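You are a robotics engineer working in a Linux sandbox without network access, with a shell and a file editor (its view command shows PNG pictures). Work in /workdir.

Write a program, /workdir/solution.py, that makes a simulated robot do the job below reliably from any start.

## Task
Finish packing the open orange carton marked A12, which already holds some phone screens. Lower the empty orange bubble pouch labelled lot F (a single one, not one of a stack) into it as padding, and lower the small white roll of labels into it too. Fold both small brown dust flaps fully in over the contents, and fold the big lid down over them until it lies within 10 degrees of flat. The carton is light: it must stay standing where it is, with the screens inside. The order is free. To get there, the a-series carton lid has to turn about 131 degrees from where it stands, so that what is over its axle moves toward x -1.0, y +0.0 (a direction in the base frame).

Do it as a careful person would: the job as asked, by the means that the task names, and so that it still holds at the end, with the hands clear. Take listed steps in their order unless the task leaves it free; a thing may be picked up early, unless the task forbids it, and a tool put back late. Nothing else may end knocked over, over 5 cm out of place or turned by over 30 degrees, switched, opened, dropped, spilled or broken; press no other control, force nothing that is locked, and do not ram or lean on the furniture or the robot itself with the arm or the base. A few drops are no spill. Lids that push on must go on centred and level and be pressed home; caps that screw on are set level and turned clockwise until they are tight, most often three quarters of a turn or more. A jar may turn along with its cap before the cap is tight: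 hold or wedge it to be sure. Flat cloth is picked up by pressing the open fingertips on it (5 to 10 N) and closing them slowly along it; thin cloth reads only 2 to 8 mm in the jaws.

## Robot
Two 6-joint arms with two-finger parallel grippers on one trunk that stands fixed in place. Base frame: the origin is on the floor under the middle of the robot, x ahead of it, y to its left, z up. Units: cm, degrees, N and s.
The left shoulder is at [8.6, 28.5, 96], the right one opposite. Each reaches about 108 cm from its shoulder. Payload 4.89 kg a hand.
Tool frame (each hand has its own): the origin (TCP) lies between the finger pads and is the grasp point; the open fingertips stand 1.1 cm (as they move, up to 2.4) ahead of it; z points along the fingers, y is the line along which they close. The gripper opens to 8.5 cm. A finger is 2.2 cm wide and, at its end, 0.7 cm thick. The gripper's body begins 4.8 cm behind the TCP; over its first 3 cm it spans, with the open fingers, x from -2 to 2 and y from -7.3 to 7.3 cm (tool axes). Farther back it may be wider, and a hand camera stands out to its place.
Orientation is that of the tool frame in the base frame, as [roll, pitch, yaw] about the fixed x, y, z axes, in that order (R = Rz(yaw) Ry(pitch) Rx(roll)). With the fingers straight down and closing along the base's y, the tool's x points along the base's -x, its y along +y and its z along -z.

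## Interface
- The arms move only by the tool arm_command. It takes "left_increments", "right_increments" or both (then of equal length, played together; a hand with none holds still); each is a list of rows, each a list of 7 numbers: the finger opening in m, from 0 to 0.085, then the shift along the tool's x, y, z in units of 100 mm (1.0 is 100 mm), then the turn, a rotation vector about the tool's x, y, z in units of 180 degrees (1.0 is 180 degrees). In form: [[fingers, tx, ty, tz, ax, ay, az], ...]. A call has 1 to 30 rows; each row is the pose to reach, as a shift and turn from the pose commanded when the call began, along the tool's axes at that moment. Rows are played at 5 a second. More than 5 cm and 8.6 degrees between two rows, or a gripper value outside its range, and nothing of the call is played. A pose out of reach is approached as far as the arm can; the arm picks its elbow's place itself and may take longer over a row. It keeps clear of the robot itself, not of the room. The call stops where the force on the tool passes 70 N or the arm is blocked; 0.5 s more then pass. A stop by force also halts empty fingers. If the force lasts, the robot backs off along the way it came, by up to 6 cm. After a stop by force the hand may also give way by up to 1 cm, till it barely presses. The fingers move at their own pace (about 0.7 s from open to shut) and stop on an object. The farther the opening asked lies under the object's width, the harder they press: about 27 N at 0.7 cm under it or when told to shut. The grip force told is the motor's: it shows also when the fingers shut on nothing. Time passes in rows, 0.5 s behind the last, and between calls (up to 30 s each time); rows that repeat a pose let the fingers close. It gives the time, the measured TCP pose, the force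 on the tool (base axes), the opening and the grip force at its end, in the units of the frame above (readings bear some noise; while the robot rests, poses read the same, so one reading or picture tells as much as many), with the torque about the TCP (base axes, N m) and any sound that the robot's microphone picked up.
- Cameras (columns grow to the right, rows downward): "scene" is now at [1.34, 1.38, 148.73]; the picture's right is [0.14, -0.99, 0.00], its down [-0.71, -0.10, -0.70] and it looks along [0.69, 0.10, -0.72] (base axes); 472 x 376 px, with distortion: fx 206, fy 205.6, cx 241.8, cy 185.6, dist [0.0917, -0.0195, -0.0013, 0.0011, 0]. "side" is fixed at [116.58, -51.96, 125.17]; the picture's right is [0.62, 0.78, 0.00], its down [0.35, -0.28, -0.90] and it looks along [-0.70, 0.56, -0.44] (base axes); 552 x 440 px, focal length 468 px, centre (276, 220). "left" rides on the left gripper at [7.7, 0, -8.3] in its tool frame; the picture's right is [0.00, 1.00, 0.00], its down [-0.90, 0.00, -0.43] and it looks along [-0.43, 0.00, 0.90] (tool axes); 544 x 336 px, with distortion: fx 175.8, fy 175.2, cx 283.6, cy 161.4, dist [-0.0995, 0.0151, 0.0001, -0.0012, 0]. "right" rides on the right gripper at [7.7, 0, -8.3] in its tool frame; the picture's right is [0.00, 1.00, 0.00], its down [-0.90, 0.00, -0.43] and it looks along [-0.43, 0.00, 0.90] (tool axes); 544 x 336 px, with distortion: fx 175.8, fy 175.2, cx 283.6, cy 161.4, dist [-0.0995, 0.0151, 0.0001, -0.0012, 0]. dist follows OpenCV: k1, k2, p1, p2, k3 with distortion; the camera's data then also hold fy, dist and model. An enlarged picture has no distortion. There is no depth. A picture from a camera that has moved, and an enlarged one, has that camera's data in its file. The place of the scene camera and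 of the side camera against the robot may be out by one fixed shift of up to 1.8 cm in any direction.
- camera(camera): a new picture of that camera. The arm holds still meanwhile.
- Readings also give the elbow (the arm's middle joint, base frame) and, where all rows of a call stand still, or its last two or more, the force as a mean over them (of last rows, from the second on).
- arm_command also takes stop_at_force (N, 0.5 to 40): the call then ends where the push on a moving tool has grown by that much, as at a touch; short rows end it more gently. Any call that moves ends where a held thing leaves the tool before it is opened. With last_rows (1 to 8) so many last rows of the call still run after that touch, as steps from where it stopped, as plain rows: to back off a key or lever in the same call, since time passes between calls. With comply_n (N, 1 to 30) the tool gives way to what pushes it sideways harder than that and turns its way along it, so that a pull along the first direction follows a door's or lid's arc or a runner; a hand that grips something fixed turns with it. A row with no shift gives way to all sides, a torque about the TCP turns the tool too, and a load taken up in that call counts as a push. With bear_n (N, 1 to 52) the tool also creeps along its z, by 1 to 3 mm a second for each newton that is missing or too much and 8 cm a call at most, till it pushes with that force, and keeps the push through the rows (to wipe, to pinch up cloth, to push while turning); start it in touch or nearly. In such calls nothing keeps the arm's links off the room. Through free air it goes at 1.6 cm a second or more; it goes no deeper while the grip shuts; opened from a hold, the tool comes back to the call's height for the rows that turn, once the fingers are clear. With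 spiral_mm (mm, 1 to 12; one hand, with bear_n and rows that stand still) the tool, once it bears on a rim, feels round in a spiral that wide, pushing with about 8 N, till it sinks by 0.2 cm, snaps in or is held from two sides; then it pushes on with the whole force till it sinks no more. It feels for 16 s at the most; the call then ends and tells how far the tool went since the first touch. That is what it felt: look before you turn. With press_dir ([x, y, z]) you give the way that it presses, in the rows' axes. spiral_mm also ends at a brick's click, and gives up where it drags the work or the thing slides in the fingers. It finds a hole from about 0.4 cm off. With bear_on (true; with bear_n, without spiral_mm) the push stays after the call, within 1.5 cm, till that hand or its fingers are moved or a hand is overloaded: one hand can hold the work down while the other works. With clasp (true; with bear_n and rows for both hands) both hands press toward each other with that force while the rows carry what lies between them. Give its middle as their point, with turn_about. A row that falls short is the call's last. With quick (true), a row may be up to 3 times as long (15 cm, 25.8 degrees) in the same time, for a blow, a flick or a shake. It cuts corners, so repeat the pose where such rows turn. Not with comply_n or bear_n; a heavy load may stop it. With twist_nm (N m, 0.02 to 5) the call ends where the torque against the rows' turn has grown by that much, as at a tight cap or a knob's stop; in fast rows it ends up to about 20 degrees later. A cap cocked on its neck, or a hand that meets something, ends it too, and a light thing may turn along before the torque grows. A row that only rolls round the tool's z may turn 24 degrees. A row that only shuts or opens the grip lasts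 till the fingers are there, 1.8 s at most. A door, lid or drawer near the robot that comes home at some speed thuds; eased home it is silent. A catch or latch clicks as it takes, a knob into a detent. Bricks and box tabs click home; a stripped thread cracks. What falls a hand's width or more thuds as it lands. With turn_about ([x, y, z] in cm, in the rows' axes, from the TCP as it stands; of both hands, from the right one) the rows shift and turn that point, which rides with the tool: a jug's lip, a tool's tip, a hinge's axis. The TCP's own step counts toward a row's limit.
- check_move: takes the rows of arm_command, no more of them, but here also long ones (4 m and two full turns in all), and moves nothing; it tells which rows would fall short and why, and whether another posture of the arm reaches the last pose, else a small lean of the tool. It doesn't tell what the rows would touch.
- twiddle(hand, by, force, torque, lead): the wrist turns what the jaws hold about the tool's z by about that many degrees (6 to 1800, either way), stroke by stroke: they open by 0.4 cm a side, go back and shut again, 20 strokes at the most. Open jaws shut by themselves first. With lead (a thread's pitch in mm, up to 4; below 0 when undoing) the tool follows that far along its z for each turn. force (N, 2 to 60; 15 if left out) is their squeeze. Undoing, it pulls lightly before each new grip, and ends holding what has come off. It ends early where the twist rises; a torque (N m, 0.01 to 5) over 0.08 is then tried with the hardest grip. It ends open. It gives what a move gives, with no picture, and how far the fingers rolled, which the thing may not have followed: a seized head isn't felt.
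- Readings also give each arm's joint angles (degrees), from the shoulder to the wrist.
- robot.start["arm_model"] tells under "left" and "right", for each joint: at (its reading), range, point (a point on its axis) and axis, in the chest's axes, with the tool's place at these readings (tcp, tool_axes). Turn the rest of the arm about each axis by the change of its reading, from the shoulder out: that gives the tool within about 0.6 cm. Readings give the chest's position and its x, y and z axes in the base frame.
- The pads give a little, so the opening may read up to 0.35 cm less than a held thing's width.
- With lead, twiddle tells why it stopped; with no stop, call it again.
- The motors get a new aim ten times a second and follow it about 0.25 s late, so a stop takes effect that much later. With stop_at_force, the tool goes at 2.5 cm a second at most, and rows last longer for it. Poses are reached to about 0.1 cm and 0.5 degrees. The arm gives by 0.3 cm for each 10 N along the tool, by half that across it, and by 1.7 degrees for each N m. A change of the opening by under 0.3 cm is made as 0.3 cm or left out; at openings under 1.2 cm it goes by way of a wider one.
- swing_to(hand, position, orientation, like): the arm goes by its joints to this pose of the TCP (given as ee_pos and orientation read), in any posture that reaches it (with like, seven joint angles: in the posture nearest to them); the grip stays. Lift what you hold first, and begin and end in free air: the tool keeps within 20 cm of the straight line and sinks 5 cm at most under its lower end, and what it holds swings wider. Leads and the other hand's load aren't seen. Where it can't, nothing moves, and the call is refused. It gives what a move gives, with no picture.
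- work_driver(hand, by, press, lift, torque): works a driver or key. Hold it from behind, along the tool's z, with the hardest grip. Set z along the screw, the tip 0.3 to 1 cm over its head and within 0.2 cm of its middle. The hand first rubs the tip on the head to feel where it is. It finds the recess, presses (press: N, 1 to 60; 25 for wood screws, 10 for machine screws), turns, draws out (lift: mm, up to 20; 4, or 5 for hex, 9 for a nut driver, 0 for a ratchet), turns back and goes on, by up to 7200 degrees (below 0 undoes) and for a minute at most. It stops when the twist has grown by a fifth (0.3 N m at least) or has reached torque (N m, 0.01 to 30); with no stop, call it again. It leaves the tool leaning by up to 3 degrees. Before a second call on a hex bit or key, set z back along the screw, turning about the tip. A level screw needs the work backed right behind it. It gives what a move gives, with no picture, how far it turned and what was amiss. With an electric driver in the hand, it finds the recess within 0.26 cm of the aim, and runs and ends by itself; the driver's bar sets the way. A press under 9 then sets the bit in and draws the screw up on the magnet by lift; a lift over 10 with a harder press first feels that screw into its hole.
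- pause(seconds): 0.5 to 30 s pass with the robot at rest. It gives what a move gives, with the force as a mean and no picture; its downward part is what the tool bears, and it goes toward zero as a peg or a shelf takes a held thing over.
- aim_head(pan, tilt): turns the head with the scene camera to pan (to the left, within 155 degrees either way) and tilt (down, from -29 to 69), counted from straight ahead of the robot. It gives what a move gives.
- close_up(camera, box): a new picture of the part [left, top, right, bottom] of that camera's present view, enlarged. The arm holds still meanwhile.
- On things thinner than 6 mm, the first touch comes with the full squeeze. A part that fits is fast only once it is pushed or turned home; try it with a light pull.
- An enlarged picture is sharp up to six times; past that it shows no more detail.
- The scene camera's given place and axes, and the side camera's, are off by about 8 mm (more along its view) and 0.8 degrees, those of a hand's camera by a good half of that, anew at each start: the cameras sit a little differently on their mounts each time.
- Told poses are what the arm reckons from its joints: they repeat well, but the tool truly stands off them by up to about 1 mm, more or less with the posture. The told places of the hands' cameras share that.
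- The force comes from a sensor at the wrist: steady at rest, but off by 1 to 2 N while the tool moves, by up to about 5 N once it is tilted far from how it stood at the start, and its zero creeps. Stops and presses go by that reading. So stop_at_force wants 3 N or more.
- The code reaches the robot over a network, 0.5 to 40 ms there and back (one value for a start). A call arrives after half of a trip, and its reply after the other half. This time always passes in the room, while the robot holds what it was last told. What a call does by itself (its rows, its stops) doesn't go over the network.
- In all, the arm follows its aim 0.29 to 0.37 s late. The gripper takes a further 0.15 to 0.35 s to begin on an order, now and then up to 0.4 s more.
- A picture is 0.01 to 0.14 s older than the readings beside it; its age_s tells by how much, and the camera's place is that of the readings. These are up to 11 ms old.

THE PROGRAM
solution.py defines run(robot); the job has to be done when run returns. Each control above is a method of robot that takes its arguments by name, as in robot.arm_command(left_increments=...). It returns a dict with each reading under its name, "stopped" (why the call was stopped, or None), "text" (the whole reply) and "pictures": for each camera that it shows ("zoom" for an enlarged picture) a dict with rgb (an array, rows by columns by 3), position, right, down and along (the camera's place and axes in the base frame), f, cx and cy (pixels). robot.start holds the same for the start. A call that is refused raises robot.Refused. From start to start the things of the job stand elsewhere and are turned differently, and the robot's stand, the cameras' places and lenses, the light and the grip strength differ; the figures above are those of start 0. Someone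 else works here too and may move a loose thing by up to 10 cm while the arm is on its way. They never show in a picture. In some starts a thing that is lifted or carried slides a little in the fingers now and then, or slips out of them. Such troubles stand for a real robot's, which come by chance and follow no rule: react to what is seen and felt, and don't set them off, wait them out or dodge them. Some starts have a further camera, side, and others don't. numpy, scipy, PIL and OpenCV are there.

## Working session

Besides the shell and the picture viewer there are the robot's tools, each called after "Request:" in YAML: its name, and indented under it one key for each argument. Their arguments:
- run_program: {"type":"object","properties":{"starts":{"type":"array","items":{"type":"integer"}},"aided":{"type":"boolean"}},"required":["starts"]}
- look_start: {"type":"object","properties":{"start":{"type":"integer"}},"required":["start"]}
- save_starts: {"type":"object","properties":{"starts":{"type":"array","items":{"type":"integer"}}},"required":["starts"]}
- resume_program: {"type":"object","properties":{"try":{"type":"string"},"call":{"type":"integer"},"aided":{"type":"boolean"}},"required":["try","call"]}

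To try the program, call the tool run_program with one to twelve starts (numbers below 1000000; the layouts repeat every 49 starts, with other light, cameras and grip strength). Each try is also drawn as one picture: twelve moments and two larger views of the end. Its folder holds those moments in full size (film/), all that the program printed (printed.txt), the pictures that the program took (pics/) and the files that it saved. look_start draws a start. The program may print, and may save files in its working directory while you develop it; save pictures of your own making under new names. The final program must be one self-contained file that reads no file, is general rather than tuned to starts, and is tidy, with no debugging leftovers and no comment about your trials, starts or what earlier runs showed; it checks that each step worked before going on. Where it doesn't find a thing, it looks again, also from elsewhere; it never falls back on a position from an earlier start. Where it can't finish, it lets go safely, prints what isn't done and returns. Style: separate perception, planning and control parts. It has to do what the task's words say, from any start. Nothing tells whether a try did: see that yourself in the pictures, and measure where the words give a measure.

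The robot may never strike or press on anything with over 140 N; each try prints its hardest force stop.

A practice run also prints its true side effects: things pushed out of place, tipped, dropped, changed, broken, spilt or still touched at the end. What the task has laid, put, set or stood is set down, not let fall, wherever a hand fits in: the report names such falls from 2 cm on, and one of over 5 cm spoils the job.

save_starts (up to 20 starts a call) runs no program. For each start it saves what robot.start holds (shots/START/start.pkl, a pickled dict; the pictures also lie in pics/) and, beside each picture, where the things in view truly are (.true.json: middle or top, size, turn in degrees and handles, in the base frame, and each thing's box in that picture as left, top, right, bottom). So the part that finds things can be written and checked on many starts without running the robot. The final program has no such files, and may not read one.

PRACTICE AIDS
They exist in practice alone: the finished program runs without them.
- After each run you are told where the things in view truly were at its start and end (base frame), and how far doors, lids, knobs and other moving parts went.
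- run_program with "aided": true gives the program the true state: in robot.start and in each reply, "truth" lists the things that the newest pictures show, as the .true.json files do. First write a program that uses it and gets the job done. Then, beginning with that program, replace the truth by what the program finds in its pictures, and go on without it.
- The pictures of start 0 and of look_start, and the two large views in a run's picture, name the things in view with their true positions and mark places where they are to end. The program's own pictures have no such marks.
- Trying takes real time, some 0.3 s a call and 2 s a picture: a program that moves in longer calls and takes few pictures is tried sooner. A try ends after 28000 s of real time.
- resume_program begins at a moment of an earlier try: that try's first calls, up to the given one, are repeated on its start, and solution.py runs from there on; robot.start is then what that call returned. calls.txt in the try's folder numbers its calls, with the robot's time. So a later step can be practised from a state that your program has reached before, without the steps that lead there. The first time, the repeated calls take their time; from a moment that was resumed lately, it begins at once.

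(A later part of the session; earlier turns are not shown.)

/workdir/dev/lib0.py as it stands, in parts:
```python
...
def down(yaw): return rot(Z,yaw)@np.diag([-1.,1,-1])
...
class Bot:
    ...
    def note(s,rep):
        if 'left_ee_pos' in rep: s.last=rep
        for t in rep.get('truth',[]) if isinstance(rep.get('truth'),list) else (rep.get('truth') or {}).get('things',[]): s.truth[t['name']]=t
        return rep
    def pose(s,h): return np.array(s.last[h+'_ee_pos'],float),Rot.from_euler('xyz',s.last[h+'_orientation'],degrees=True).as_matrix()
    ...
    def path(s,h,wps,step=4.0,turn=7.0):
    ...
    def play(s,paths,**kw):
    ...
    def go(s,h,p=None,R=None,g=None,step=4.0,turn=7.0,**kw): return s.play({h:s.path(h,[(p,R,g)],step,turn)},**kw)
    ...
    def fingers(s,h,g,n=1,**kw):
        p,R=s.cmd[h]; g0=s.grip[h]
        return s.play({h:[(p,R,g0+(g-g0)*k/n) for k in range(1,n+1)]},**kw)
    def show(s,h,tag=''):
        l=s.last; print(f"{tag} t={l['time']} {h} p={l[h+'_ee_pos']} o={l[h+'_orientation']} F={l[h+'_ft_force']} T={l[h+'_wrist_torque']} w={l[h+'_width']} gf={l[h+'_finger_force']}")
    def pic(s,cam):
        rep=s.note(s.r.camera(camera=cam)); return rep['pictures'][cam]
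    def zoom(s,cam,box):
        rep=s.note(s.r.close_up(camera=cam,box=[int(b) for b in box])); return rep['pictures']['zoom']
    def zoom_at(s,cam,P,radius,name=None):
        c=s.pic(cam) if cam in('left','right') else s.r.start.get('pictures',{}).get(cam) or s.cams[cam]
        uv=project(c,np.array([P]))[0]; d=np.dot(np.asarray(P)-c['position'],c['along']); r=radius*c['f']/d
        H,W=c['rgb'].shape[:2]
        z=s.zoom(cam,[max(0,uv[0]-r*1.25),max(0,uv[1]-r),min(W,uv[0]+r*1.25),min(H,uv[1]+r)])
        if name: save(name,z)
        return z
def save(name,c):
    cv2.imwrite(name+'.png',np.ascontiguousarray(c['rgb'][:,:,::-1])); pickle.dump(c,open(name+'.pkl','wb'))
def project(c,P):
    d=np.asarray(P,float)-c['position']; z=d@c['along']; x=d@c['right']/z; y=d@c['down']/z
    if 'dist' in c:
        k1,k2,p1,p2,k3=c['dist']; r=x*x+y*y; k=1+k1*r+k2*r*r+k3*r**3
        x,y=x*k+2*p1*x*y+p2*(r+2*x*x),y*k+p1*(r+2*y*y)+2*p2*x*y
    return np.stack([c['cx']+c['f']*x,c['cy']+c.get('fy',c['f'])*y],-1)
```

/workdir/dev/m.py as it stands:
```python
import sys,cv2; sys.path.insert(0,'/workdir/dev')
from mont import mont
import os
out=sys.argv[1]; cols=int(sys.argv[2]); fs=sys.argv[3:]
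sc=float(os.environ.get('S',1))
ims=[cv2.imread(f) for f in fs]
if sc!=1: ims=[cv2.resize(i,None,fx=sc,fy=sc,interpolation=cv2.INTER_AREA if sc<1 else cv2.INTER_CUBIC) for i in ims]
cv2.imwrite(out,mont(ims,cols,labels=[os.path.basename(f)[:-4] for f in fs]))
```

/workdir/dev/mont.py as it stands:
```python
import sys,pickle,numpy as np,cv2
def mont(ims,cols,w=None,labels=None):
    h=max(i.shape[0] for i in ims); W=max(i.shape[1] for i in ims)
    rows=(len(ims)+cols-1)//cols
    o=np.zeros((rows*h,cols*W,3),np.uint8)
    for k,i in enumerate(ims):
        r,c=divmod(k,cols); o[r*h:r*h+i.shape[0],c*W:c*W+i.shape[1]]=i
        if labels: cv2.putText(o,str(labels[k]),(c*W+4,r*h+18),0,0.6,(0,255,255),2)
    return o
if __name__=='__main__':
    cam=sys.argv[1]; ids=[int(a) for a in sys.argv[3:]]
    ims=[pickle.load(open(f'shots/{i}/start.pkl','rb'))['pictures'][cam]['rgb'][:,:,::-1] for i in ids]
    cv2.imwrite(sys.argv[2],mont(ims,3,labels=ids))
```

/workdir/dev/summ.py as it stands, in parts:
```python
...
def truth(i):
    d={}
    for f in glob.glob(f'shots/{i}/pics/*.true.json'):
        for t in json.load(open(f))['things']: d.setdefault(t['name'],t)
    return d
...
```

Request:
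resume_program:
  try: "runs/006_start20"
  call: 26
  aided: true

```text
start 20: the program ran to its end; ended at 82 s after 18 calls; force stops 0; side effects: none; picture: runs/007_start20/film.png
truly, at the start (base frame, cm): lot f pouch middle [78.9, -15.5, 75.4]; tuck-top a-series carton middle [70.0, 15.0, 80.1], turned 0.0 degrees; small label roll middle [65.9, -13.0, 76.8], turned -59.0 degrees; near dust flap of the a-series carton middle [69.9, 3.7, 86.7], turned to 142.1 degrees (shut 0.0, open 150.0); far dust flap of the a-series carton middle [69.9, 26.3, 86.7], turned to 142.1 degrees (shut 0.0, open 150.0); a-series carton lid middle [78.7, 15.0, 88.9], turned to 135.4 degrees (shut 0.0, open 175.0); a-series carton tuck flap middle [81.6, 15.0, 93.3], turned to 18.0 degrees (shut 4.0, open 90.0); protective film middle [70.1, 15.4, 76.5], its own corners [[66.5, 7.1, 76.4], [73.5, 7.1, 76.5], [73.5, 22.9, 76.5], [66.5, 22.9, 76.4]], 100% lying open; lot f phone screen middle [70.0, 15.0, 76.3], turned 0.0 degrees
truly, at the end (base frame, cm): lot f pouch middle [78.9, -15.5, 75.4]; tuck-top a-series carton middle [69.4, 15.0, 80.1], turned 0.0 degrees; small label roll middle [65.9, -13.0, 76.8], turned -59.0 degrees; near dust flap of the a-series carton middle [69.3, 7.7, 85.2], turned to -5.0 degrees (shut 0.0, open 150.0); far dust flap of the a-series carton middle [69.3, 22.3, 85.2], turned to -3.4 degrees (shut 0.0, open 150.0); a-series carton lid middle [69.6, 15.0, 85.9], turned to 4.2 degrees (shut 0.0, open 175.0); a-series carton tuck flap middle [64.3, 15.0, 85.3], turned to 22.8 degrees (shut 4.0, open 90.0); lot f phone screen middle [69.4, 15.0, 76.3], turned 0.0 degrees; microfibre cloth middle [84.4, 28.7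, 75.1], its own corners [[77.5, 35.2, 75.1], [78.1, 22.4, 75.2], [90.9, 22.5, 75.1], [90.3, 35.3, 75.3]], 100% lying open; bubble pouch middle [96.0, 1.2, 82.1]; bubble pouch middle [96.3, 1.3, 81.2]; bubble pouch middle [96.2, 1.5, 80.3]; bubble pouch middle [95.9, 1.4, 79.5]; bubble pouch middle [96.2, 1.9, 78.7]; bubble pouch middle [95.9, 1.7, 77.9]; bubble pouch middle [95.8, 2.1, 77.0]
truly, parts that move: near dust flap of the a-series carton turns from 0 (shut) to 150 (open) degrees: 142.1 at the start, -5 to 142.1 on the way, -5 at the end; far dust flap of the a-series carton turns from 0 (shut) to 150 (open) degrees: 142.1 at the start, -3.4 to 142.1 on the way, -3.4 at the end; a-series carton lid turns from 0 (shut) to 175 (open) degrees: 135.4 at the start, 2.1 to 135.8 on the way, 4.2 at the end; a-series carton tuck flap turns from 4 (shut) to 90 (open) degrees: 18 at the start, 17.9 to 36.1 on the way, 22.8 at the end; tester switch turns from -12 (shut) to 12 (open) degrees: -12 at the start, -12 to -12 on the way, -12 at the end
d', 'centre': [78.7, 15.0, 88.9], 'handles': [[82.2, 15.0, 92.3]], 'moves': 'turns', 'axis': [0.0, 1.0, 0.0], 'pivot': [75.1, 15.0, 85.5], 'now': 135.8, 'shut_open': [0.0, 175.0]} {'name': 'a-series carton tuck flap', 'centre': [81.7, 15.0, 93.3], 'moves': 'turns', 'axis': [0.0, 1.0, 0.0], 'pivot': [82.2, 15.0, 92.4], 'now': 18.0, 'shut_open': [4.0, 90.0]}
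start t 54.0 flaps -5.0 -3.2 lid 135.8 tuck 18.0 C [70.0, 15.0, 80.1] 0.0 0 p [83.95 14.95 93.84] F [0.5 0.  0.8]
a=110 t 56.8 flaps -5.0 -3.2 lid 109.7 tuck 18.0 C [69.4, 15.0, 80.1] 0.0 0 p [79.33 14.96 96.06] F [ 1.1 -0.1  0. ]
a=80 t 59.5 flaps -5.0 -3.2 lid 80.9 tuck 18.0 C [69.4, 15.0, 80.1] 0.0 0 p [74.45 14.96 96.45] F [ 1.1 -0.1 -0.4]
a=40 t 62.7 flaps -5.0 -3.3 lid 43.1 tuck 17.9 C [69.4, 15.0, 80.1] 0.0 0 p [69.39 14.99 93.49] F [0.8 0.1 0.8]
a=20 t 64.7 flaps -5.0 -3.3 lid 21.1 tuck 17.9 C [69.4, 15.0, 80.1] 0.0 0 p [67.85 14.94 90.84] F [0.8 0.  0.4]
a=15 t 66.1 flaps -5.0 -3.3 lid 15.4 tuck 17.9 C [69.4, 15.0, 80.1] 0.0 0 p [67.61 14.99 90.12] F [0.8 0.  0.5]
a=10 t 67.5 flaps -5.0 -3.3 lid 10.2 tuck 17.9 C [69.4, 15.0, 80.1] 0.0 0 p [67.5  14.97 89.42] F [ 0.6 -0.4  0.3]
a=5 t 69.0 flaps -5.0 -3.3 lid 4.7 tuck 20.5 C [69.4, 15.0, 80.1] 0.0 0 p [67.42 14.96 88.68] F [ 0.6 -0.4  0.4]
  stopped: stopped in row 4 (left hand): the force on the tool changed by as much as was asked; the commanded pose now lies on the row's line, as far along as the tool got
a=0 t 70.7 flaps -5.0 -3.4 lid 2.1 tuck 36.1 C [69.4, 15.0, 80.1] 0.0 0 p [67.39 14.97 88.32] F [1.  0.  2.1]
up t 71.9 flaps -5.0 -3.4 lid 4.2 tuck 22.8 C [69.4, 15.0, 80.1] 0.0 0 p [67.33 14.98 98.32] F [0.6 0.  0.8]
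pause t 75.4 flaps -5.0 -3.4 lid 4.2 tuck 22.8 C [69.4, 15.0, 80.1] 0.0 0 p [67.33 14.97 98.31] F [ 1.  -0.1  0.4]
pause t 79.0 flaps -5.0 -3.4 lid 4.2 tuck 22.8 C [69.4, 15.0, 80.1] 0.0 0 p [67.33 14.97 98.31] F [1.1 0.  0.5]
pause t 82.5 flaps -5.0 -3.4 lid 4.2 tuck 22.8 C [69.4, 15.0, 80.1] 0.0 0 p [67.33 14.97 98.31] F [ 1.  -0.2  0.2]
pic t 82.5 flaps -5.0 -3.4 lid 4.2 tuck 22.8 C [69.4, 15.0, 80.1] 0.0 0 p [67.33 14.97 98.31] F [ 1.  -0.2  0.2]
{'name': 'a-series carton lid', 'centre': [69.6, 15.0, 85.9], 'handles': [[64.8, 15.0, 86.3]], 'moves': 'turns', 'axis': [0.0, 1.0, 0.0], 'pivot': [74.5, 15.0, 85.5], 'now': 4.2, 'shut_open': [0.0, 175.0]} {'name': 'a-series carton tuck flap', 'centre': [64.3, 15.0, 85.3], 'moves': 'turns', 'axis': [0.0, 1.0, 0.0], 'pivot': [64.7, 15.0, 86.2], 'now': 22.8, 'shut_open': [4.0, 90.0]}
```

```bash
cd /workdir; R=runs/007_start20; python3 dev/m.py v/a.png 2 $R/z_lid20.png $R/z_lid10.png $R/z_lid0.png $R/z_lidb.png
```

```text
(no output)
```

View /workdir/v/a.png

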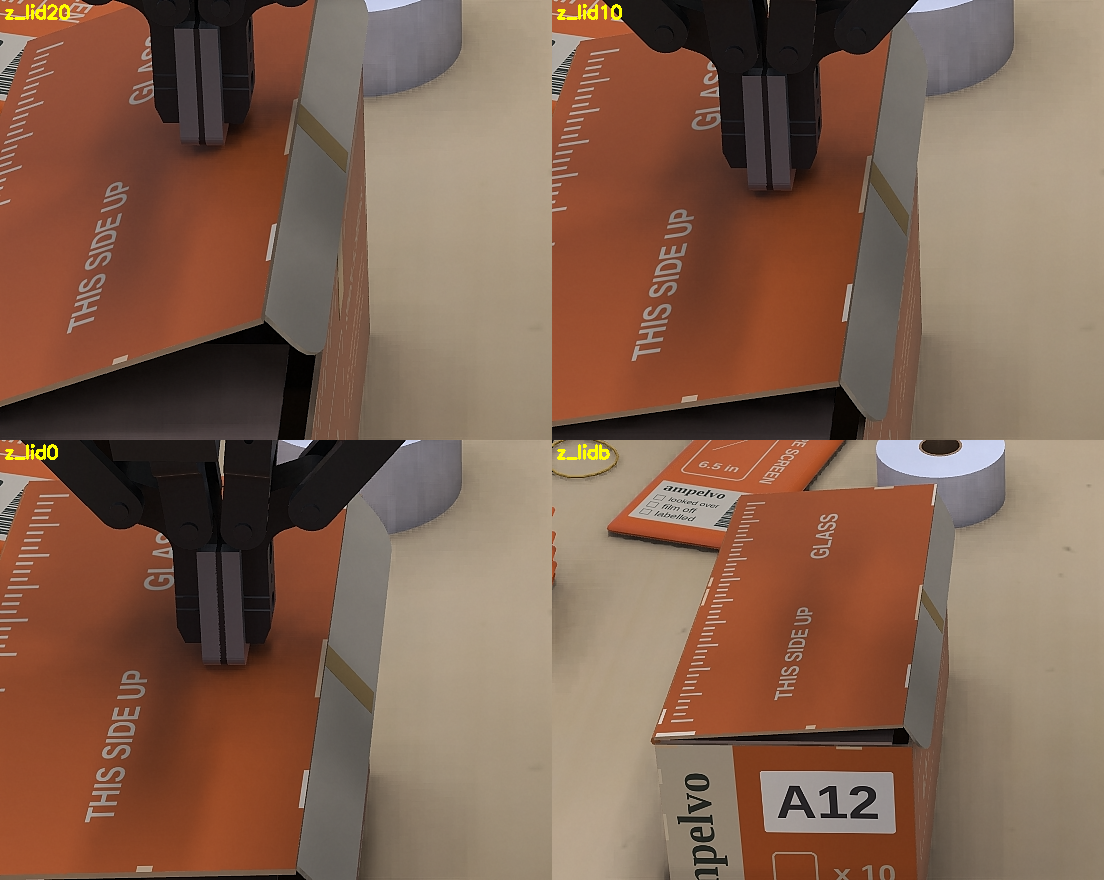

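```bash
cd /workdir; cat > dev/e5.py <<'E'
def run(robot):
    b=Bot(robot)
    b.play({'right':b.path('right',[([30,-60,100],down(0),0)]),'left':b.path('left',[([50,30,115],down(-45),0)])})
    b.note(robot.aim_head(pan=-25,tilt=30))
    c=b.pic('scene'); save('s0',c)
    def zb(cam,c,pts,name):
        uv=project(c,np.array(pts,float)); lo=uv.min(0)-12; hi=uv.max(0)+12; H,W=c['rgb'].shape[:2]
        save(name,b.zoom(cam,[max(0,lo[0]),max(0,lo[1]),min(W,hi[0]),min(H,hi[1])]))
    L=[[58,-54,74],[80,-40,135],[76,-22,122]]
    zb('scene',c,L,'s1')
    def look(cpos,tgt):
        a=np.array(tgt,float)-cpos; a/=np.linalg.norm(a); r=np.cross(a,Z); r/=np.linalg.norm(r); r=-r; d=np.cross(a,r)
        M=np.array([[0,1,0],[-.903,0,-.43],[-.43,0,.903]])
        R=np.c_[r,d,a]@M; return np.array(cpos)-R@[7.7,0,-8.3],R
    for k,(cp) in enumerate([(55,10,105),(80,10,110),(40,-5,110)]):
        p,R=look(np.array(cp,float),(68,-38,95))
        b.go('left',p,R); b.show('left'); c=b.pic('left'); save(f'l{k}',c); zb('left',c,L,f'lz{k}')
E
cat dev/lib0.py dev/e5.py > solution.py
```

```text
(no output)
```

Request:
run_program:
  starts: [0]
  aided: true

```text
start 0: the program ran to its end; ended at 12 s after 13 calls; force stops 0; side effects: none; picture: runs/008_start0/film.png
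truly, at the start (base frame, cm): lot f pouch middle [83.9, -20.5, 75.4]; tuck-top a-series carton middle [68.9, 12.8, 80.1], turned 0.0 degrees; small label roll middle [66.9, -27.1, 76.8], turned 10.0 degrees; near dust flap of the a-series carton middle [68.7, 1.5, 86.7], turned to 142.1 degrees (shut 0.0, open 150.0); far dust flap of the a-series carton middle [68.9, 24.1, 86.7], turned to 142.1 degrees (shut 0.0, open 150.0); a-series carton lid middle [77.6, 12.7, 88.9], turned to 135.4 degrees (shut 0.0, open 175.0); lamp switch middle [76.1, -32.4, 129.3], turned to 12.0 degrees (shut -12.0, open 12.0); lamp head middle [80.1, -32.5, 128.8], turned to -72.0 degrees (shut 0.0, open -72.0); a-series carton tuck flap middle [80.5, 12.7, 93.3], turned to 18.0 degrees (shut 4.0, open 90.0); protective film middle [69.0, 13.1, 76.4], its own corners [[65.4, 4.9, 76.4], [72.3, 4.9, 76.5], [72.4, 20.6, 76.5], [65.5, 20.7, 76.4]], 100% lying open; lot f phone screen middle [68.9, 12.8, 76.3], turned -1.0 degrees
truly, at the end (base frame, cm): lot f pouch middle [83.9, -20.5, 75.4]; tuck-top a-series carton middle [68.9, 12.8, 80.1], turned 0.0 degrees; small label roll middle [66.9, -27.1, 76.8], turned 10.0 degrees; near dust flap of the a-series carton middle [68.7, 1.5, 86.7], turned to 142.1 degrees (shut 0.0, open 150.0); far dust flap of the a-series carton middle [68.9, 24.1, 86.7], turned to 142.1 degrees (shut 0.0, open 150.0); a-series carton lid middle [77.6, 12.7, 88.9], turned to 135.4 degrees (shut 0.0, open 175.0); lamp switch middle [76.1, -32.4, 129.3], turned to 12.0 degrees (shut -12.0, open 12.0); lamp head middle [80.1, -32.5, 128.8], turned to -72.0 degrees (shut 0.0, open -72.0)
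truly, parts that move: near dust flap of the a-series carton turns from 0 (shut) to 150 (open) degrees: 142.1 at the start, 142.1 to 142.1 on the way, 142.1 at the end; far dust flap of the a-series carton turns from 0 (shut) to 150 (open) degrees: 142.1 at the start, 142.1 to 142.1 on the way, 142.1 at the end; a-series carton lid turns from 0 (shut) to 175 (open) degrees: 135.4 at the start, 135.4 to 135.4 on the way, 135.4 at the end; lamp switch turns from -12 (shut) to 12 (open) degrees: 12 at the start, 12 to 12 on the way, 12 at the end; lamp head turns from 0 (shut) to -72 (open) degrees: -72 at the start, -72 to -72 on the way, -72 at the end; a-series carton tuck flap turns from 4 (shut) to 90 (open) degrees: 18 at the start, 18 to 18 on the way, 18 at the end
 t=7.2 left p=[57.93, -0.91, 106.26] o=[179.7, 53.0, 105.0] F=[0.4, 1.3, 1.0] T=[-0.01, 0.05, -0.08] w=0.0 gf=22.1
 t=9.1 left p=[77.17, -0.98, 110.06] o=[-179.7, 47.8, 76.3] F=[0.6, 1.0, 1.0] T=[-0.03, 0.02, -0.07] w=0.0 gf=22.3
 t=11.7 left p=[47.29, -13.65, 109.73] o=[179.9, 45.6, 130.3] F=[-0.4, 1.6, 0.3] T=[-0.12, -0.03, -0.08] w=0.0 gf=21.2
```

```bash
cd /workdir; cat > dev/ov.py <<'E'
import sys; sys.path.insert(0,'dev')
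from lib0 import *; from mont import mont
N=np.array([[59.89,-49.45,77],[60.24,-50.63,86],[61.97,-47.21,95],[64.76,-41.25,104],[69.43,-30.89,113],[74.46,-24.7,121],[76.41,-25.74,127],[78.5,-29,130]])
ims=[]
for n in 's0 s1 lz0 lz1 lz2 l0'.split():
    c=pickle.load(open(f'runs/008_start0/{n}.pkl','rb')); im=np.ascontiguousarray(c['rgb'][:,:,::-1]); print(n,im.shape)
    for u in project(c,N): cv2.circle(im,tuple(int(x) for x in u),2,(0,0,255),-1)
    ims.append(im)
cv2.imwrite('v/a.png',mont(ims,3))
E
python3 dev/ov.py
```

```text
s0 (376, 472, 3)
s1 (376, 472, 3)
lz0 (333, 544, 3)
lz1 (333, 544, 3)
lz2 (333, 544, 3)
l0 (336, 544, 3)
```

View /workdir/v/a.png

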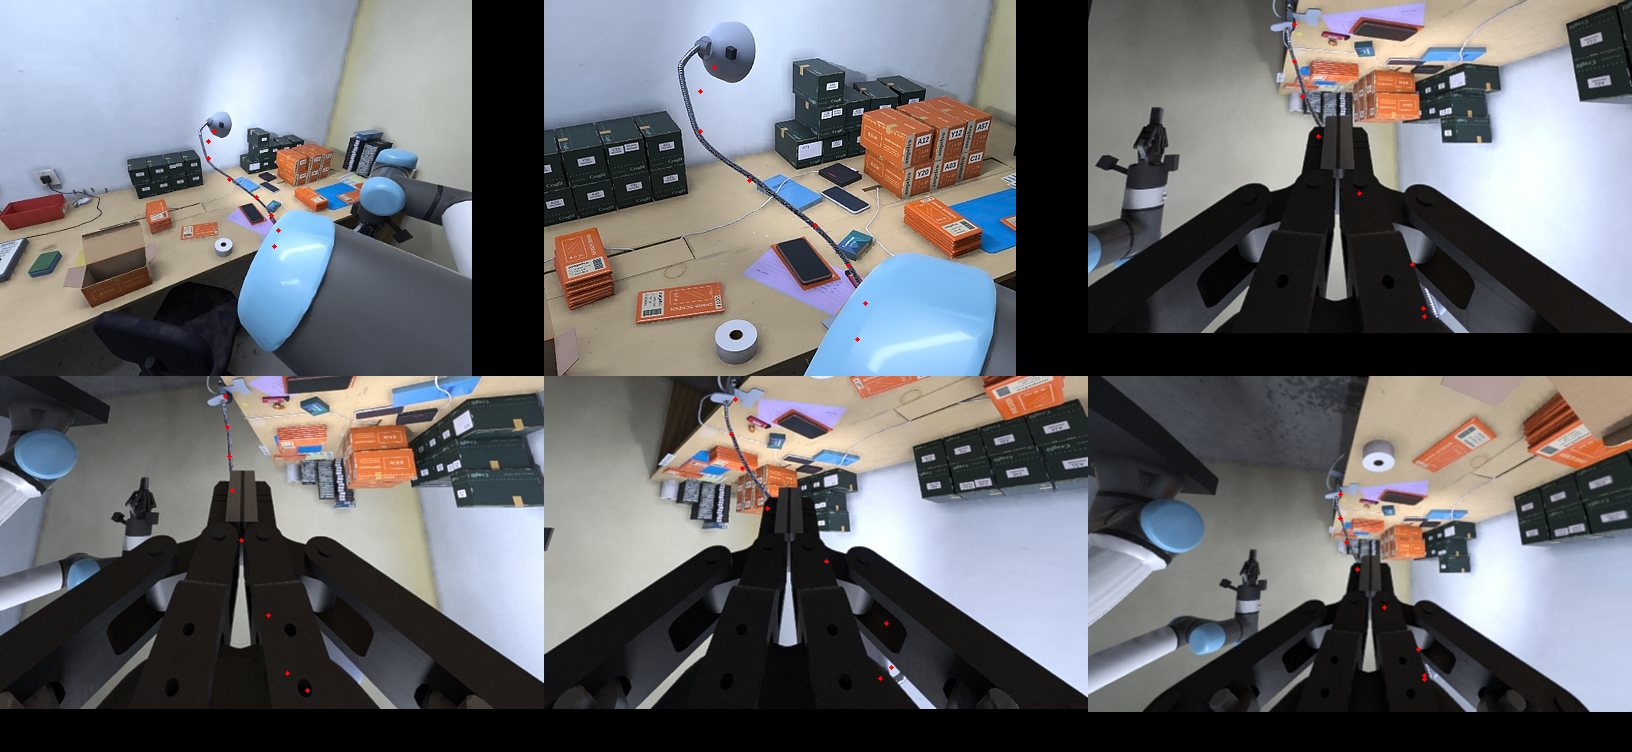

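```bash
cd /workdir; cat > dev/neck2.py <<'E'
import sys; sys.path.insert(0,'dev')
from lib0 import *; from summ import truth; from mont import mont
from scipy.interpolate import CubicSpline
from scipy.ndimage import map_coordinates
from scipy.optimize import minimize
views=[]
for i in range(49):
    s=pickle.load(open(f'shots/{i}/start.pkl','rb')); off=np.array(truth(i)['lot f pouch']['centre'])-[83.9,-20.5,75.4]
    for cam in('side','scene','right','left'):
        c=s['pictures'][cam]; views.append((c,off,cam,i))
c=pickle.load(open('runs/008_start0/s1.pkl','rb')); views+= [(c,np.zeros(3),'z',0)]*6
labs=[cv2.GaussianBlur(cv2.cvtColor(v[0]['rgb'],cv2.COLOR_RGB2LAB).astype(np.float32),(0,0),1.0) for v in views]
N=np.array([[59.9,-49.5,78],[60.2,-50.6,86],[62,-47.2,95],[64.8,-41.2,104],[69.4,-30.9,113],[73.5,-24,121],[76,-22.5,127.5],[78,-26.5,130.5]])
t=np.linspace(0,7,60)
def score(N,wide=1.0):
    P=CubicSpline(np.arange(8),N)(t); tot=0
    for (c,off,cam,i),lab in zip(views,labs):
        Q=P+off; d=(Q-c['position'])@c['along']
        if d.min()<10: continue
        uv=project(c,Q); g=np.gradient(uv,axis=0); n=g[:,::-1]*[1,-1]/np.linalg.norm(g,axis=1)[:,None]
        r=(1.1*wide*c['f']/d+1)[:,None]
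        pts=np.stack([uv,uv+n*r,uv-n*r]).astype(np.float32)
        v=cv2.remap(lab,pts[...,0],pts[...,1],cv2.INTER_LINEAR,borderMode=cv2.BORDER_CONSTANT,borderValue=(np.nan,)*3)
        a,b_,cc=np.linalg.norm(v[0]-v[1],axis=1),np.linalg.norm(v[0]-v[2],axis=1),np.linalg.norm(v[1]-v[2],axis=1)
        tot+=np.nansum(np.clip(np.minimum(a,b_)-0.5*cc,0,30))
    return tot
rng=np.random.default_rng(0); best=score(N); print(best)
for it in range(2500):
    M=N.copy(); k=rng.integers(8); sg=1.5 if it<1200 else 0.5
    d=rng.normal(size=3)*sg*[1,1,1.0 if k>=6 else 0]; M[k]+=d
    if rng.random()<.5 and k<7: M[k+1]+=d*[1,1,0]
    s=score(M)
    if s>best: best,N=s,M
print(best); print(N); np.save('dev/neck.npy',N)
ims=[]
for (c,off,cam,i) in views:
    if (cam=='side' and i in(0,7,35,44,45)) or (cam=='z' and len(ims)<6):
        im=np.ascontiguousarray(c['rgb'][:,:,::-1])
        for u in project(c,CubicSpline(np.arange(8),N)(t[::2])+off): cv2.circle(im,tuple(int(round(x)) for x in u),2,(0,0,255),-1)
        ims.append(im)
cv2.imwrite('v/a.png',mont(ims,3))
E
time python3 dev/neck2.py
```

```text
37985.547
63792.824
[[ 59.93 -55.07  78.  ]
 [ 60.39 -50.79  86.  ]
 [ 62.25 -46.44  95.  ]
 [ 65.59 -40.45 104.  ]
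 [ 69.83 -30.64 113.  ]
 [ 74.83 -24.42 121.  ]
 [ 74.03 -25.43 119.16]
 [ 81.44 -26.04 116.93]]
real	0m41.798s
user	0m40.799s
sys	0m0.882s
```

View /workdir/v/a.png

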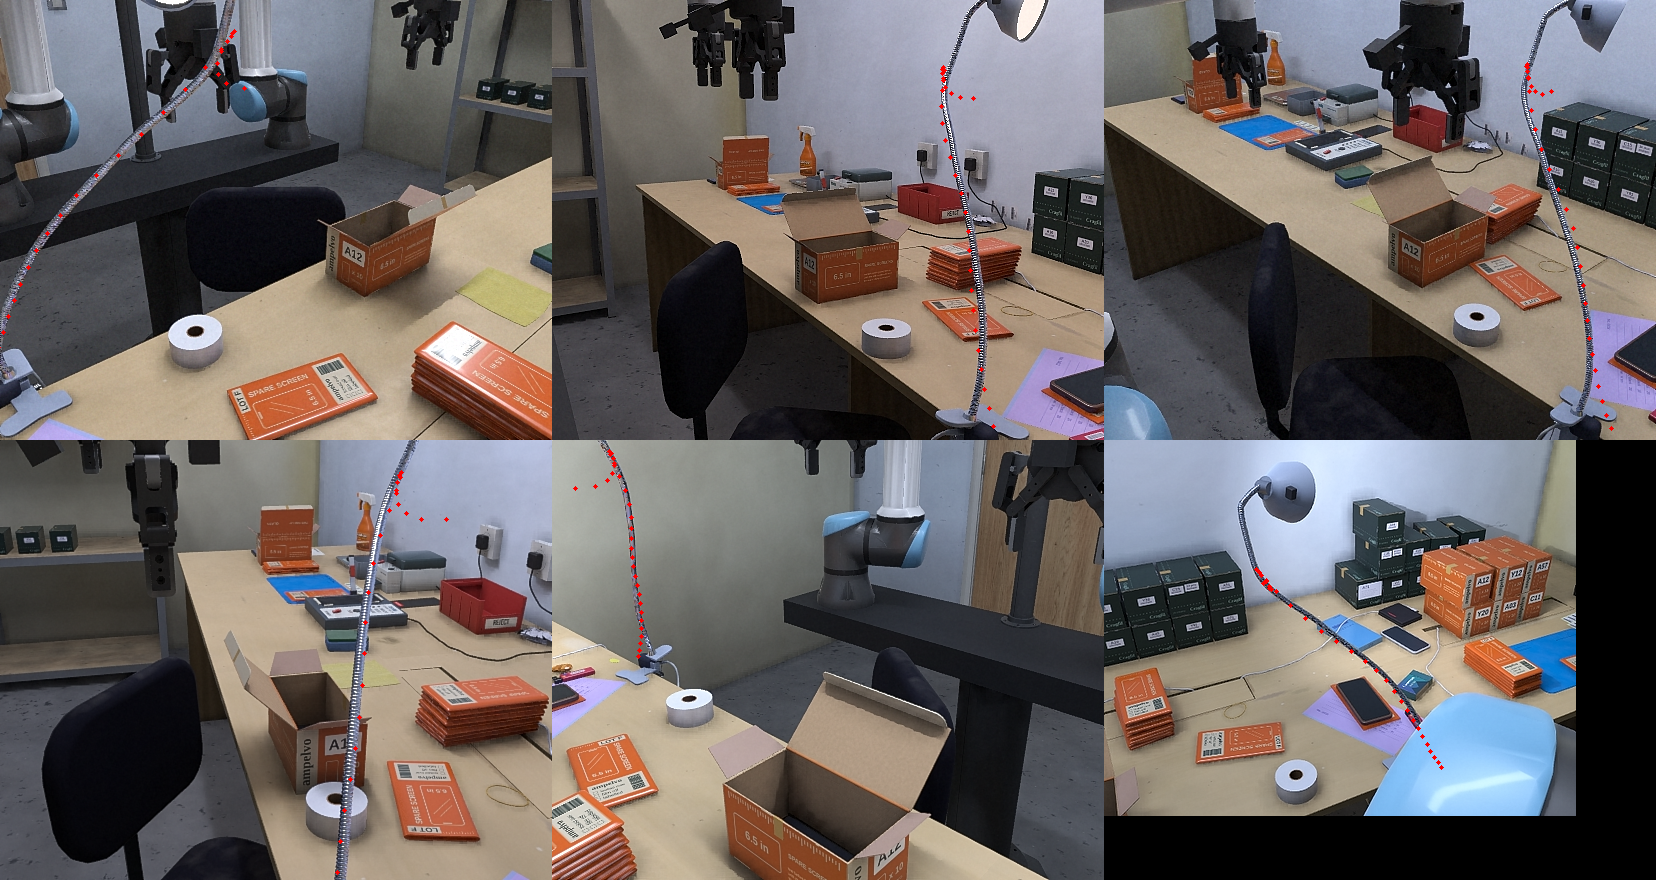

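```bash
cd /workdir; cat > dev/e5.py <<'E'
def run(robot):
    b=Bot(robot)
    def zb(cam,c,pts,name):
        uv=project(c,np.array(pts,float)); lo=uv.min(0)-12; hi=uv.max(0)+12; H,W=c['rgb'].shape[:2]
        save(name,b.zoom(cam,[max(0,lo[0]),max(0,lo[1]),min(W,hi[0]),min(H,hi[1])]))
    def look(cpos,tgt):
        a=np.array(tgt,float)-cpos; a/=np.linalg.norm(a); r=np.cross(a,Z); r/=np.linalg.norm(r); r=-r; d=np.cross(a,r)
        M=np.array([[0,1,0],[-.903,0,-.43],[-.43,0,.903]])
        R=np.c_[r,d,a]@M; return np.array(cpos)-R@[7.7,0,-8.3],R
    b.go('right',[45,-70,105],down(0))
    for k,(cp) in enumerate([(35,-5,110),(55,10,108),(80,10,112)]):
        p,R=look(np.array(cp,float),(68,-38,108))
        b.go('left',p,R); b.show('left'); c=b.pic('left'); save(f'l{k}',c); zb('left',c,[[58,-54,74],[70,-30,113]],f'la{k}'); zb('left',c,[[66,-40,104],[84,-36,135],[76,-22,122]],f'lb{k}')
    b.go('left',[60,30,110],down(-20))
    for k,p in enumerate([(55,25,105),(50,-5,105)]):
        b.go('left',p,down(-20));  save(f'ch{k}',b.pic('left'))
E
cat dev/lib0.py dev/e5.py > solution.py
```

```text
(no output)
```

Request:
run_program:
  starts: [0]
  aided: true

```text
start 0: the program ran to its end; ended at 18 s after 18 calls; force stops 0; side effects: none; picture: runs/009_start0/film.png
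truly, at the start (base frame, cm): lot f pouch middle [83.9, -20.5, 75.4]; tuck-top a-series carton middle [68.9, 12.8, 80.1], turned 0.0 degrees; small label roll middle [66.9, -27.1, 76.8], turned 10.0 degrees; near dust flap of the a-series carton middle [68.7, 1.5, 86.7], turned to 142.1 degrees (shut 0.0, open 150.0); far dust flap of the a-series carton middle [68.9, 24.1, 86.7], turned to 142.1 degrees (shut 0.0, open 150.0); a-series carton lid middle [77.6, 12.7, 88.9], turned to 135.4 degrees (shut 0.0, open 175.0); lamp switch middle [76.1, -32.4, 129.3], turned to 12.0 degrees (shut -12.0, open 12.0); lamp head middle [80.1, -32.5, 128.8], turned to -72.0 degrees (shut 0.0, open -72.0); a-series carton tuck flap middle [80.5, 12.7, 93.3], turned to 18.0 degrees (shut 4.0, open 90.0); protective film middle [69.0, 13.1, 76.4], its own corners [[65.4, 4.9, 76.4], [72.3, 4.9, 76.5], [72.4, 20.6, 76.5], [65.5, 20.7, 76.4]], 100% lying open; lot f phone screen middle [68.9, 12.8, 76.3], turned -1.0 degrees
truly, at the end (base frame, cm): lot f pouch middle [83.9, -20.5, 75.4]; tuck-top a-series carton middle [68.9, 12.8, 80.1], turned 0.0 degrees; small label roll middle [66.9, -27.1, 76.8], turned 10.0 degrees; near dust flap of the a-series carton middle [68.7, 1.5, 86.7], turned to 142.1 degrees (shut 0.0, open 150.0); far dust flap of the a-series carton middle [68.9, 24.1, 86.7], turned to 142.1 degrees (shut 0.0, open 150.0); a-series carton lid middle [77.6, 12.7, 88.9], turned to 135.4 degrees (shut 0.0, open 175.0); sticker scrap middle [62.3, -61.0, 75.0], turned -80.0 degrees; a-series carton tuck flap middle [80.5, 12.7, 93.3], turned to 18.0 degrees (shut 4.0, open 90.0); protective film middle [69.0, 13.1, 76.4], its own corners [[65.4, 4.9, 76.4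], [72.3, 4.9, 76.5], [72.4, 20.6, 76.5], [65.5, 20.7, 76.4]], 100% lying open; lot f phone screen middle [68.9, 12.8, 76.3], turned -1.0 degrees; tape wad middle [73.0, -63.6, 76.0], turned -57.0 degrees; lighter middle [72.5, -58.6, 75.6], turned -97.0 degrees; lamp switch middle [76.1, -32.4, 129.3], turned to 12.0 degrees (shut -12.0, open 12.0)
truly, parts that move: near dust flap of the a-series carton turns from 0 (shut) to 150 (open) degrees: 142.1 at the start, 142.1 to 142.1 on the way, 142.1 at the end; far dust flap of the a-series carton turns from 0 (shut) to 150 (open) degrees: 142.1 at the start, 142.1 to 142.1 on the way, 142.1 at the end; a-series carton lid turns from 0 (shut) to 175 (open) degrees: 135.4 at the start, 135.4 to 135.4 on the way, 135.4 at the end; lamp switch turns from -12 (shut) to 12 (open) degrees: 12 at the start, 12 to 12 on the way, 12 at the end; lamp head turns from 0 (shut) to -72 (open) degrees: -72 at the start, -72 to -72 on the way, -72 at the end; a-series carton tuck flap turns from 4 (shut) to 90 (open) degrees: 18 at the start, 18 to 18 on the way, 18 at the end; lighter button slides from 0 (shut) to 4 (open) mm: -0 at the start, -0 to -0 on the way, -0 at the end
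 t=7.0 left p=[42.66, -12.78, 112.89] o=[179.9, 62.2, 135.1] F=[-0.6, 2.0, 0.6] T=[-0.07, -0.02, -0.15] w=8.53 gf=0.1
 t=8.7 left p=[57.81, -0.44, 111.42] o=[-179.8, 64.6, 105.2] F=[0.3, 1.9, 1.2] T=[0.03, 0.02, -0.12] w=8.53 gf=0.1
 t=10.4 left p=[77.31, -0.81, 114.5] o=[-179.9, 60.0, 75.9] F=[0.9, 1.2, 0.7] T=[-0.03, 0.02, -0.1] w=8.53 gf=0.1
```

```bash
cd /workdir; R=$(ls -d runs/*| tail -1); python3 dev/m.py v/a.png 3 $R/la?.png $R/lb?.png $R/ch?.png
```

```text
(no output)
```

View /workdir/v/a.png

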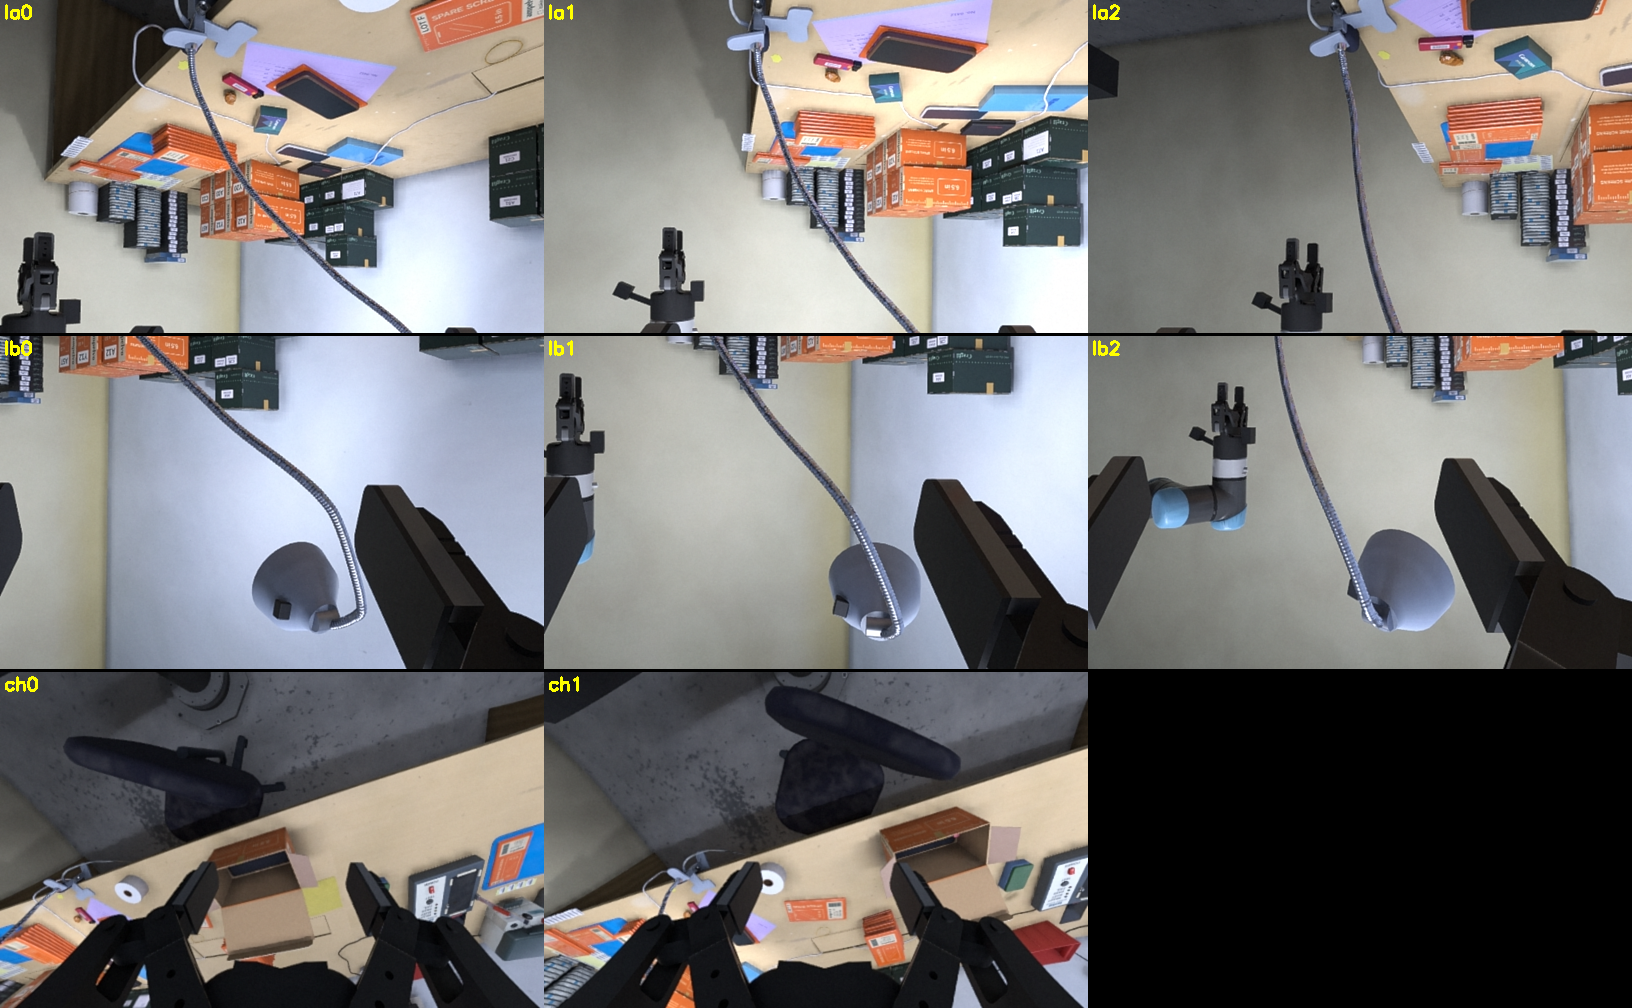

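```bash
cd /workdir; cat > dev/neck3.py <<'E'
import sys; sys.path.insert(0,'dev')
from lib0 import *
from scipy.optimize import least_squares
from scipy.interpolate import CubicSpline
obs={'la0':[(192,50),(193,80),(205,120),(230,165),(265,210),(310,255),(360,295),(405,330)],
'la1':[(214,50),(217,85),(230,130),(255,180),(290,235),(330,285),(370,330)],
'la2':[(254,50),(261,100),(268,160),(276,220),(290,280),(307,330)],
'lb0':[(143,2),(200,55),(260,107),(310,148),(335,180),(353,225),(362,268),(352,285),(335,289)],
'lb1':[(175,2),(215,65),(265,125),(305,175),(330,220),(350,265),(354,290),(345,301)],
'lb2':[(190,2),(198,60),(218,120),(243,175),(262,225),(277,265),(290,287)]}
cams={k:pickle.load(open(f'runs/009_start0/{k}.pkl','rb')) for k in list(obs)+['ch0','ch1']}
def tri(d):
    s=least_squares(lambda P:np.concatenate([project(cams[k],P[None])[0]-u for k,u in d.items()]),[65,-30,100.]); return s.x,s.fun
print('foot',tri({'la0':(192,48),'la1':(214,48),'la2':(254,48)}))
print('head',tri({'lb0':(296,252),'lb1':(331,250),'lb2':(315,245)}),cams['lb1']['f'])
print('switch',tri({'lb0':(282,273),'lb1':(296,272),'lb2':(264,252)}))
print('knuckle',tri({'lb0':(325,283),'lb1':(331,290),'lb2':(292,280)}))
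print('chairL',tri({'ch0':(70,75),'ch1':(226,28)}));print('chairR',tri({'ch0':(255,115),'ch1':(408,92)}))
zs=np.array([80,87,95,104,113,120,126,130.])
def curve(x): 
    t=np.linspace(80,130,1500); return np.c_[CubicSpline(zs,x.reshape(-1,2))(t),t]
def res(x):
    r=[]
    for i,o in obs.items():
        o=[q for q in o if not(i[1]=='b' and q[1]>280)]
        uv=project(cams[i],curve(x)); d=np.linalg.norm(uv[None]-np.array(o)[:,None],axis=2).min(1); r+=list(d)
    return np.r_[r,0.2*np.diff(x.reshape(-1,2),2,axis=0).ravel()]
x0=np.array([[60,-51],[60,-50],[62,-46],[65,-40],[70,-31],[74,-25],[76,-24],[77,-24.]]).ravel()
s=least_squares(res,x0,loss='soft_l1',f_scale=3)
print(np.c_[s.x.reshape(-1,2),zs]); print(res(s.x)[:-12].round(0))
E
python3 dev/neck3.py
```

```text
foot (array([ 58.76, -51.32,  77.41]), array([-0.03,  1.17, -0.46, -0.79, -0.  , -0.42]))
head (array([ 80.83, -33.77, 128.27]), array([-0.24, -0.93,  0.04,  2.34,  0.24, -1.33])) 443.4
switch (array([ 75.68, -32.12, 128.98]), array([ 0.86,  1.34, -0.99, -1.15,  0.7 , -0.22]))
knuckle (array([ 78.43, -29.05, 129.91]), array([-1.96,  1.24,  3.39,  0.7 , -1.34, -1.71]))
chairL (array([32.38, -7.98, 81.56]), array([ 0.24,  0.74, -0.17, -0.68]))
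chairR (array([52.27, 20.19, 78.37]), array([ 0.24,  1.24, -0.18, -1.25]))
[[ 58.26 -48.29  80.  ]
 [ 60.29 -50.97  87.  ]
 [ 62.68 -46.    95.  ]
 [ 65.94 -38.57 104.  ]
 [ 70.65 -28.57 113.  ]
 [ 74.8  -24.51 120.  ]
 [ 77.24 -24.48 126.  ]
 [ 79.19 -22.87 130.  ]]
[10.  3.  2.  1.  2.  3.  3.  1.  6.  0.  1.  0.  1.  0.  2. 12.  1.  1.  1.  1.  0.  0.  2.  1.  1.  0.  1.  1.  4.  1.  0.  0.  1.  3.  0.  1.  1.  0.  1.
  1.]
```

```bash
cd /workdir; cat > dev/e6.py <<'E'
def run(robot):
    b=Bot(robot)
    b.go('left',[60,25,115],down(0))
    c=b.pic('right'); save('f0',b.zoom('right',[150,150,420,316]))
    b.go('right',[50,-20,105],down(-90))
    # left camera looks horizontally at the right hand
    def look(cpos,tgt):
        a=np.array(tgt,float)-cpos; a/=np.linalg.norm(a); r=np.cross(a,Z); r/=np.linalg.norm(r); r=-r; d=np.cross(a,r)
        M=np.array([[0,1,0],[-.903,0,-.43],[-.43,0,.903]])
        R=np.c_[r,d,a]@M; return np.array(cpos)-R@[7.7,0,-8.3],R
    p,R=look(np.array([50,20,110.]),(50,-20,110)); b.go('left',p,R)
    for k,(g,yaw) in enumerate([(8.5,-90),(4,-90),(0,-90),(0,0)]):
        b.go('right',R=down(yaw)); b.fingers('right',g); b.show('right')
        z=b.zoom_at('left',[50,-20,111],11); z['hand']=b.pose('right'); save(f'g{k}',z)
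E
cat dev/lib0.py dev/e6.py > solution.py
```

```text
(no output)
```

Request:
run_program:
  starts: [0]

```text
start 0: the program ran to its end; ended at 19 s after 21 calls; force stops 0; side effects: none; picture: runs/010_start0/film.png
truly, at the start (base frame, cm): lot f pouch middle [83.9, -20.5, 75.4]; tuck-top a-series carton middle [68.9, 12.8, 80.1], turned 0.0 degrees; small label roll middle [66.9, -27.1, 76.8], turned 10.0 degrees; near dust flap of the a-series carton middle [68.7, 1.5, 86.7], turned to 142.1 degrees (shut 0.0, open 150.0); far dust flap of the a-series carton middle [68.9, 24.1, 86.7], turned to 142.1 degrees (shut 0.0, open 150.0); a-series carton lid middle [77.6, 12.7, 88.9], turned to 135.4 degrees (shut 0.0, open 175.0); lamp switch middle [76.1, -32.4, 129.3], turned to 12.0 degrees (shut -12.0, open 12.0); lamp head middle [80.1, -32.5, 128.8], turned to -72.0 degrees (shut 0.0, open -72.0); a-series carton tuck flap middle [80.5, 12.7, 93.3], turned to 18.0 degrees (shut 4.0, open 90.0); protective film middle [69.0, 13.1, 76.4], its own corners [[65.4, 4.9, 76.4], [72.3, 4.9, 76.5], [72.4, 20.6, 76.5], [65.5, 20.7, 76.4]], 100% lying open; lot f phone screen middle [68.9, 12.8, 76.3], turned -1.0 degrees
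truly, at the end (base frame, cm): lot f pouch middle [83.9, -20.5, 75.4]; tuck-top a-series carton middle [68.9, 12.8, 80.1], turned 0.0 degrees; small label roll middle [66.9, -27.1, 76.8], turned 10.0 degrees; near dust flap of the a-series carton middle [68.7, 1.5, 86.7], turned to 142.1 degrees (shut 0.0, open 150.0); far dust flap of the a-series carton middle [68.9, 24.1, 86.7], turned to 142.1 degrees (shut 0.0, open 150.0); a-series carton lid middle [77.6, 12.7, 88.9], turned to 135.4 degrees (shut 0.0, open 175.0); a-series carton tuck flap middle [80.5, 12.7, 93.3], turned to 18.0 degrees (shut 4.0, open 90.0); lamp switch middle [76.1, -32.4, 129.3], turned to 12.0 degrees (shut -12.0, open 12.0); lamp head middle [80.1, -32.5, 128.8], turned to -72.0 degrees (shut 0.0, open -72.0); lot f phone screen middle [68.9, 12.8, 76.3], turned -1.0 degrees
truly, parts that move: near dust flap of the a-series carton turns from 0 (shut) to 150 (open) degrees: 142.1 at the start, 142.1 to 142.1 on the way, 142.1 at the end; far dust flap of the a-series carton turns from 0 (shut) to 150 (open) degrees: 142.1 at the start, 142.1 to 142.1 on the way, 142.1 at the end; a-series carton lid turns from 0 (shut) to 175 (open) degrees: 135.4 at the start, 135.4 to 135.4 on the way, 135.4 at the end; lamp switch turns from -12 (shut) to 12 (open) degrees: 12 at the start, 12 to 12 on the way, 12 at the end; lamp head turns from 0 (shut) to -72 (open) degrees: -72 at the start, -72 to -72 on the way, -72 at the end; a-series carton tuck flap turns from 4 (shut) to 90 (open) degrees: 18 at the start, 18 to 18 on the way, 18 at the end
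 t=10.4 right p=[49.99, -19.99, 104.97] o=[179.9, -0.2, 90.2] F=[-0.7, 0.0, 0.3] T=[0.0, -0.1, 0.0] w=8.53 gf=0.1
 t=12.7 right p=[49.99, -19.99, 104.98] o=[179.9, -0.2, 90.2] F=[-0.6, 0.1, 0.3] T=[0.0, -0.1, 0.0] w=4.0 gf=0.1
 t=15.1 right p=[49.99, -19.99, 104.97] o=[179.9, -0.2, 90.2] F=[-0.6, -0.1, 0.3] T=[0.03, -0.08, 0.0] w=0.0 gf=22.3
 t=19.3 right p=[49.99, -19.97, 105.0] o=[179.9, 0.1, 180.0] F=[-0.5, 0.0, -0.3] T=[0.0, -0.06, 0.0] w=0.0 gf=22.3
```

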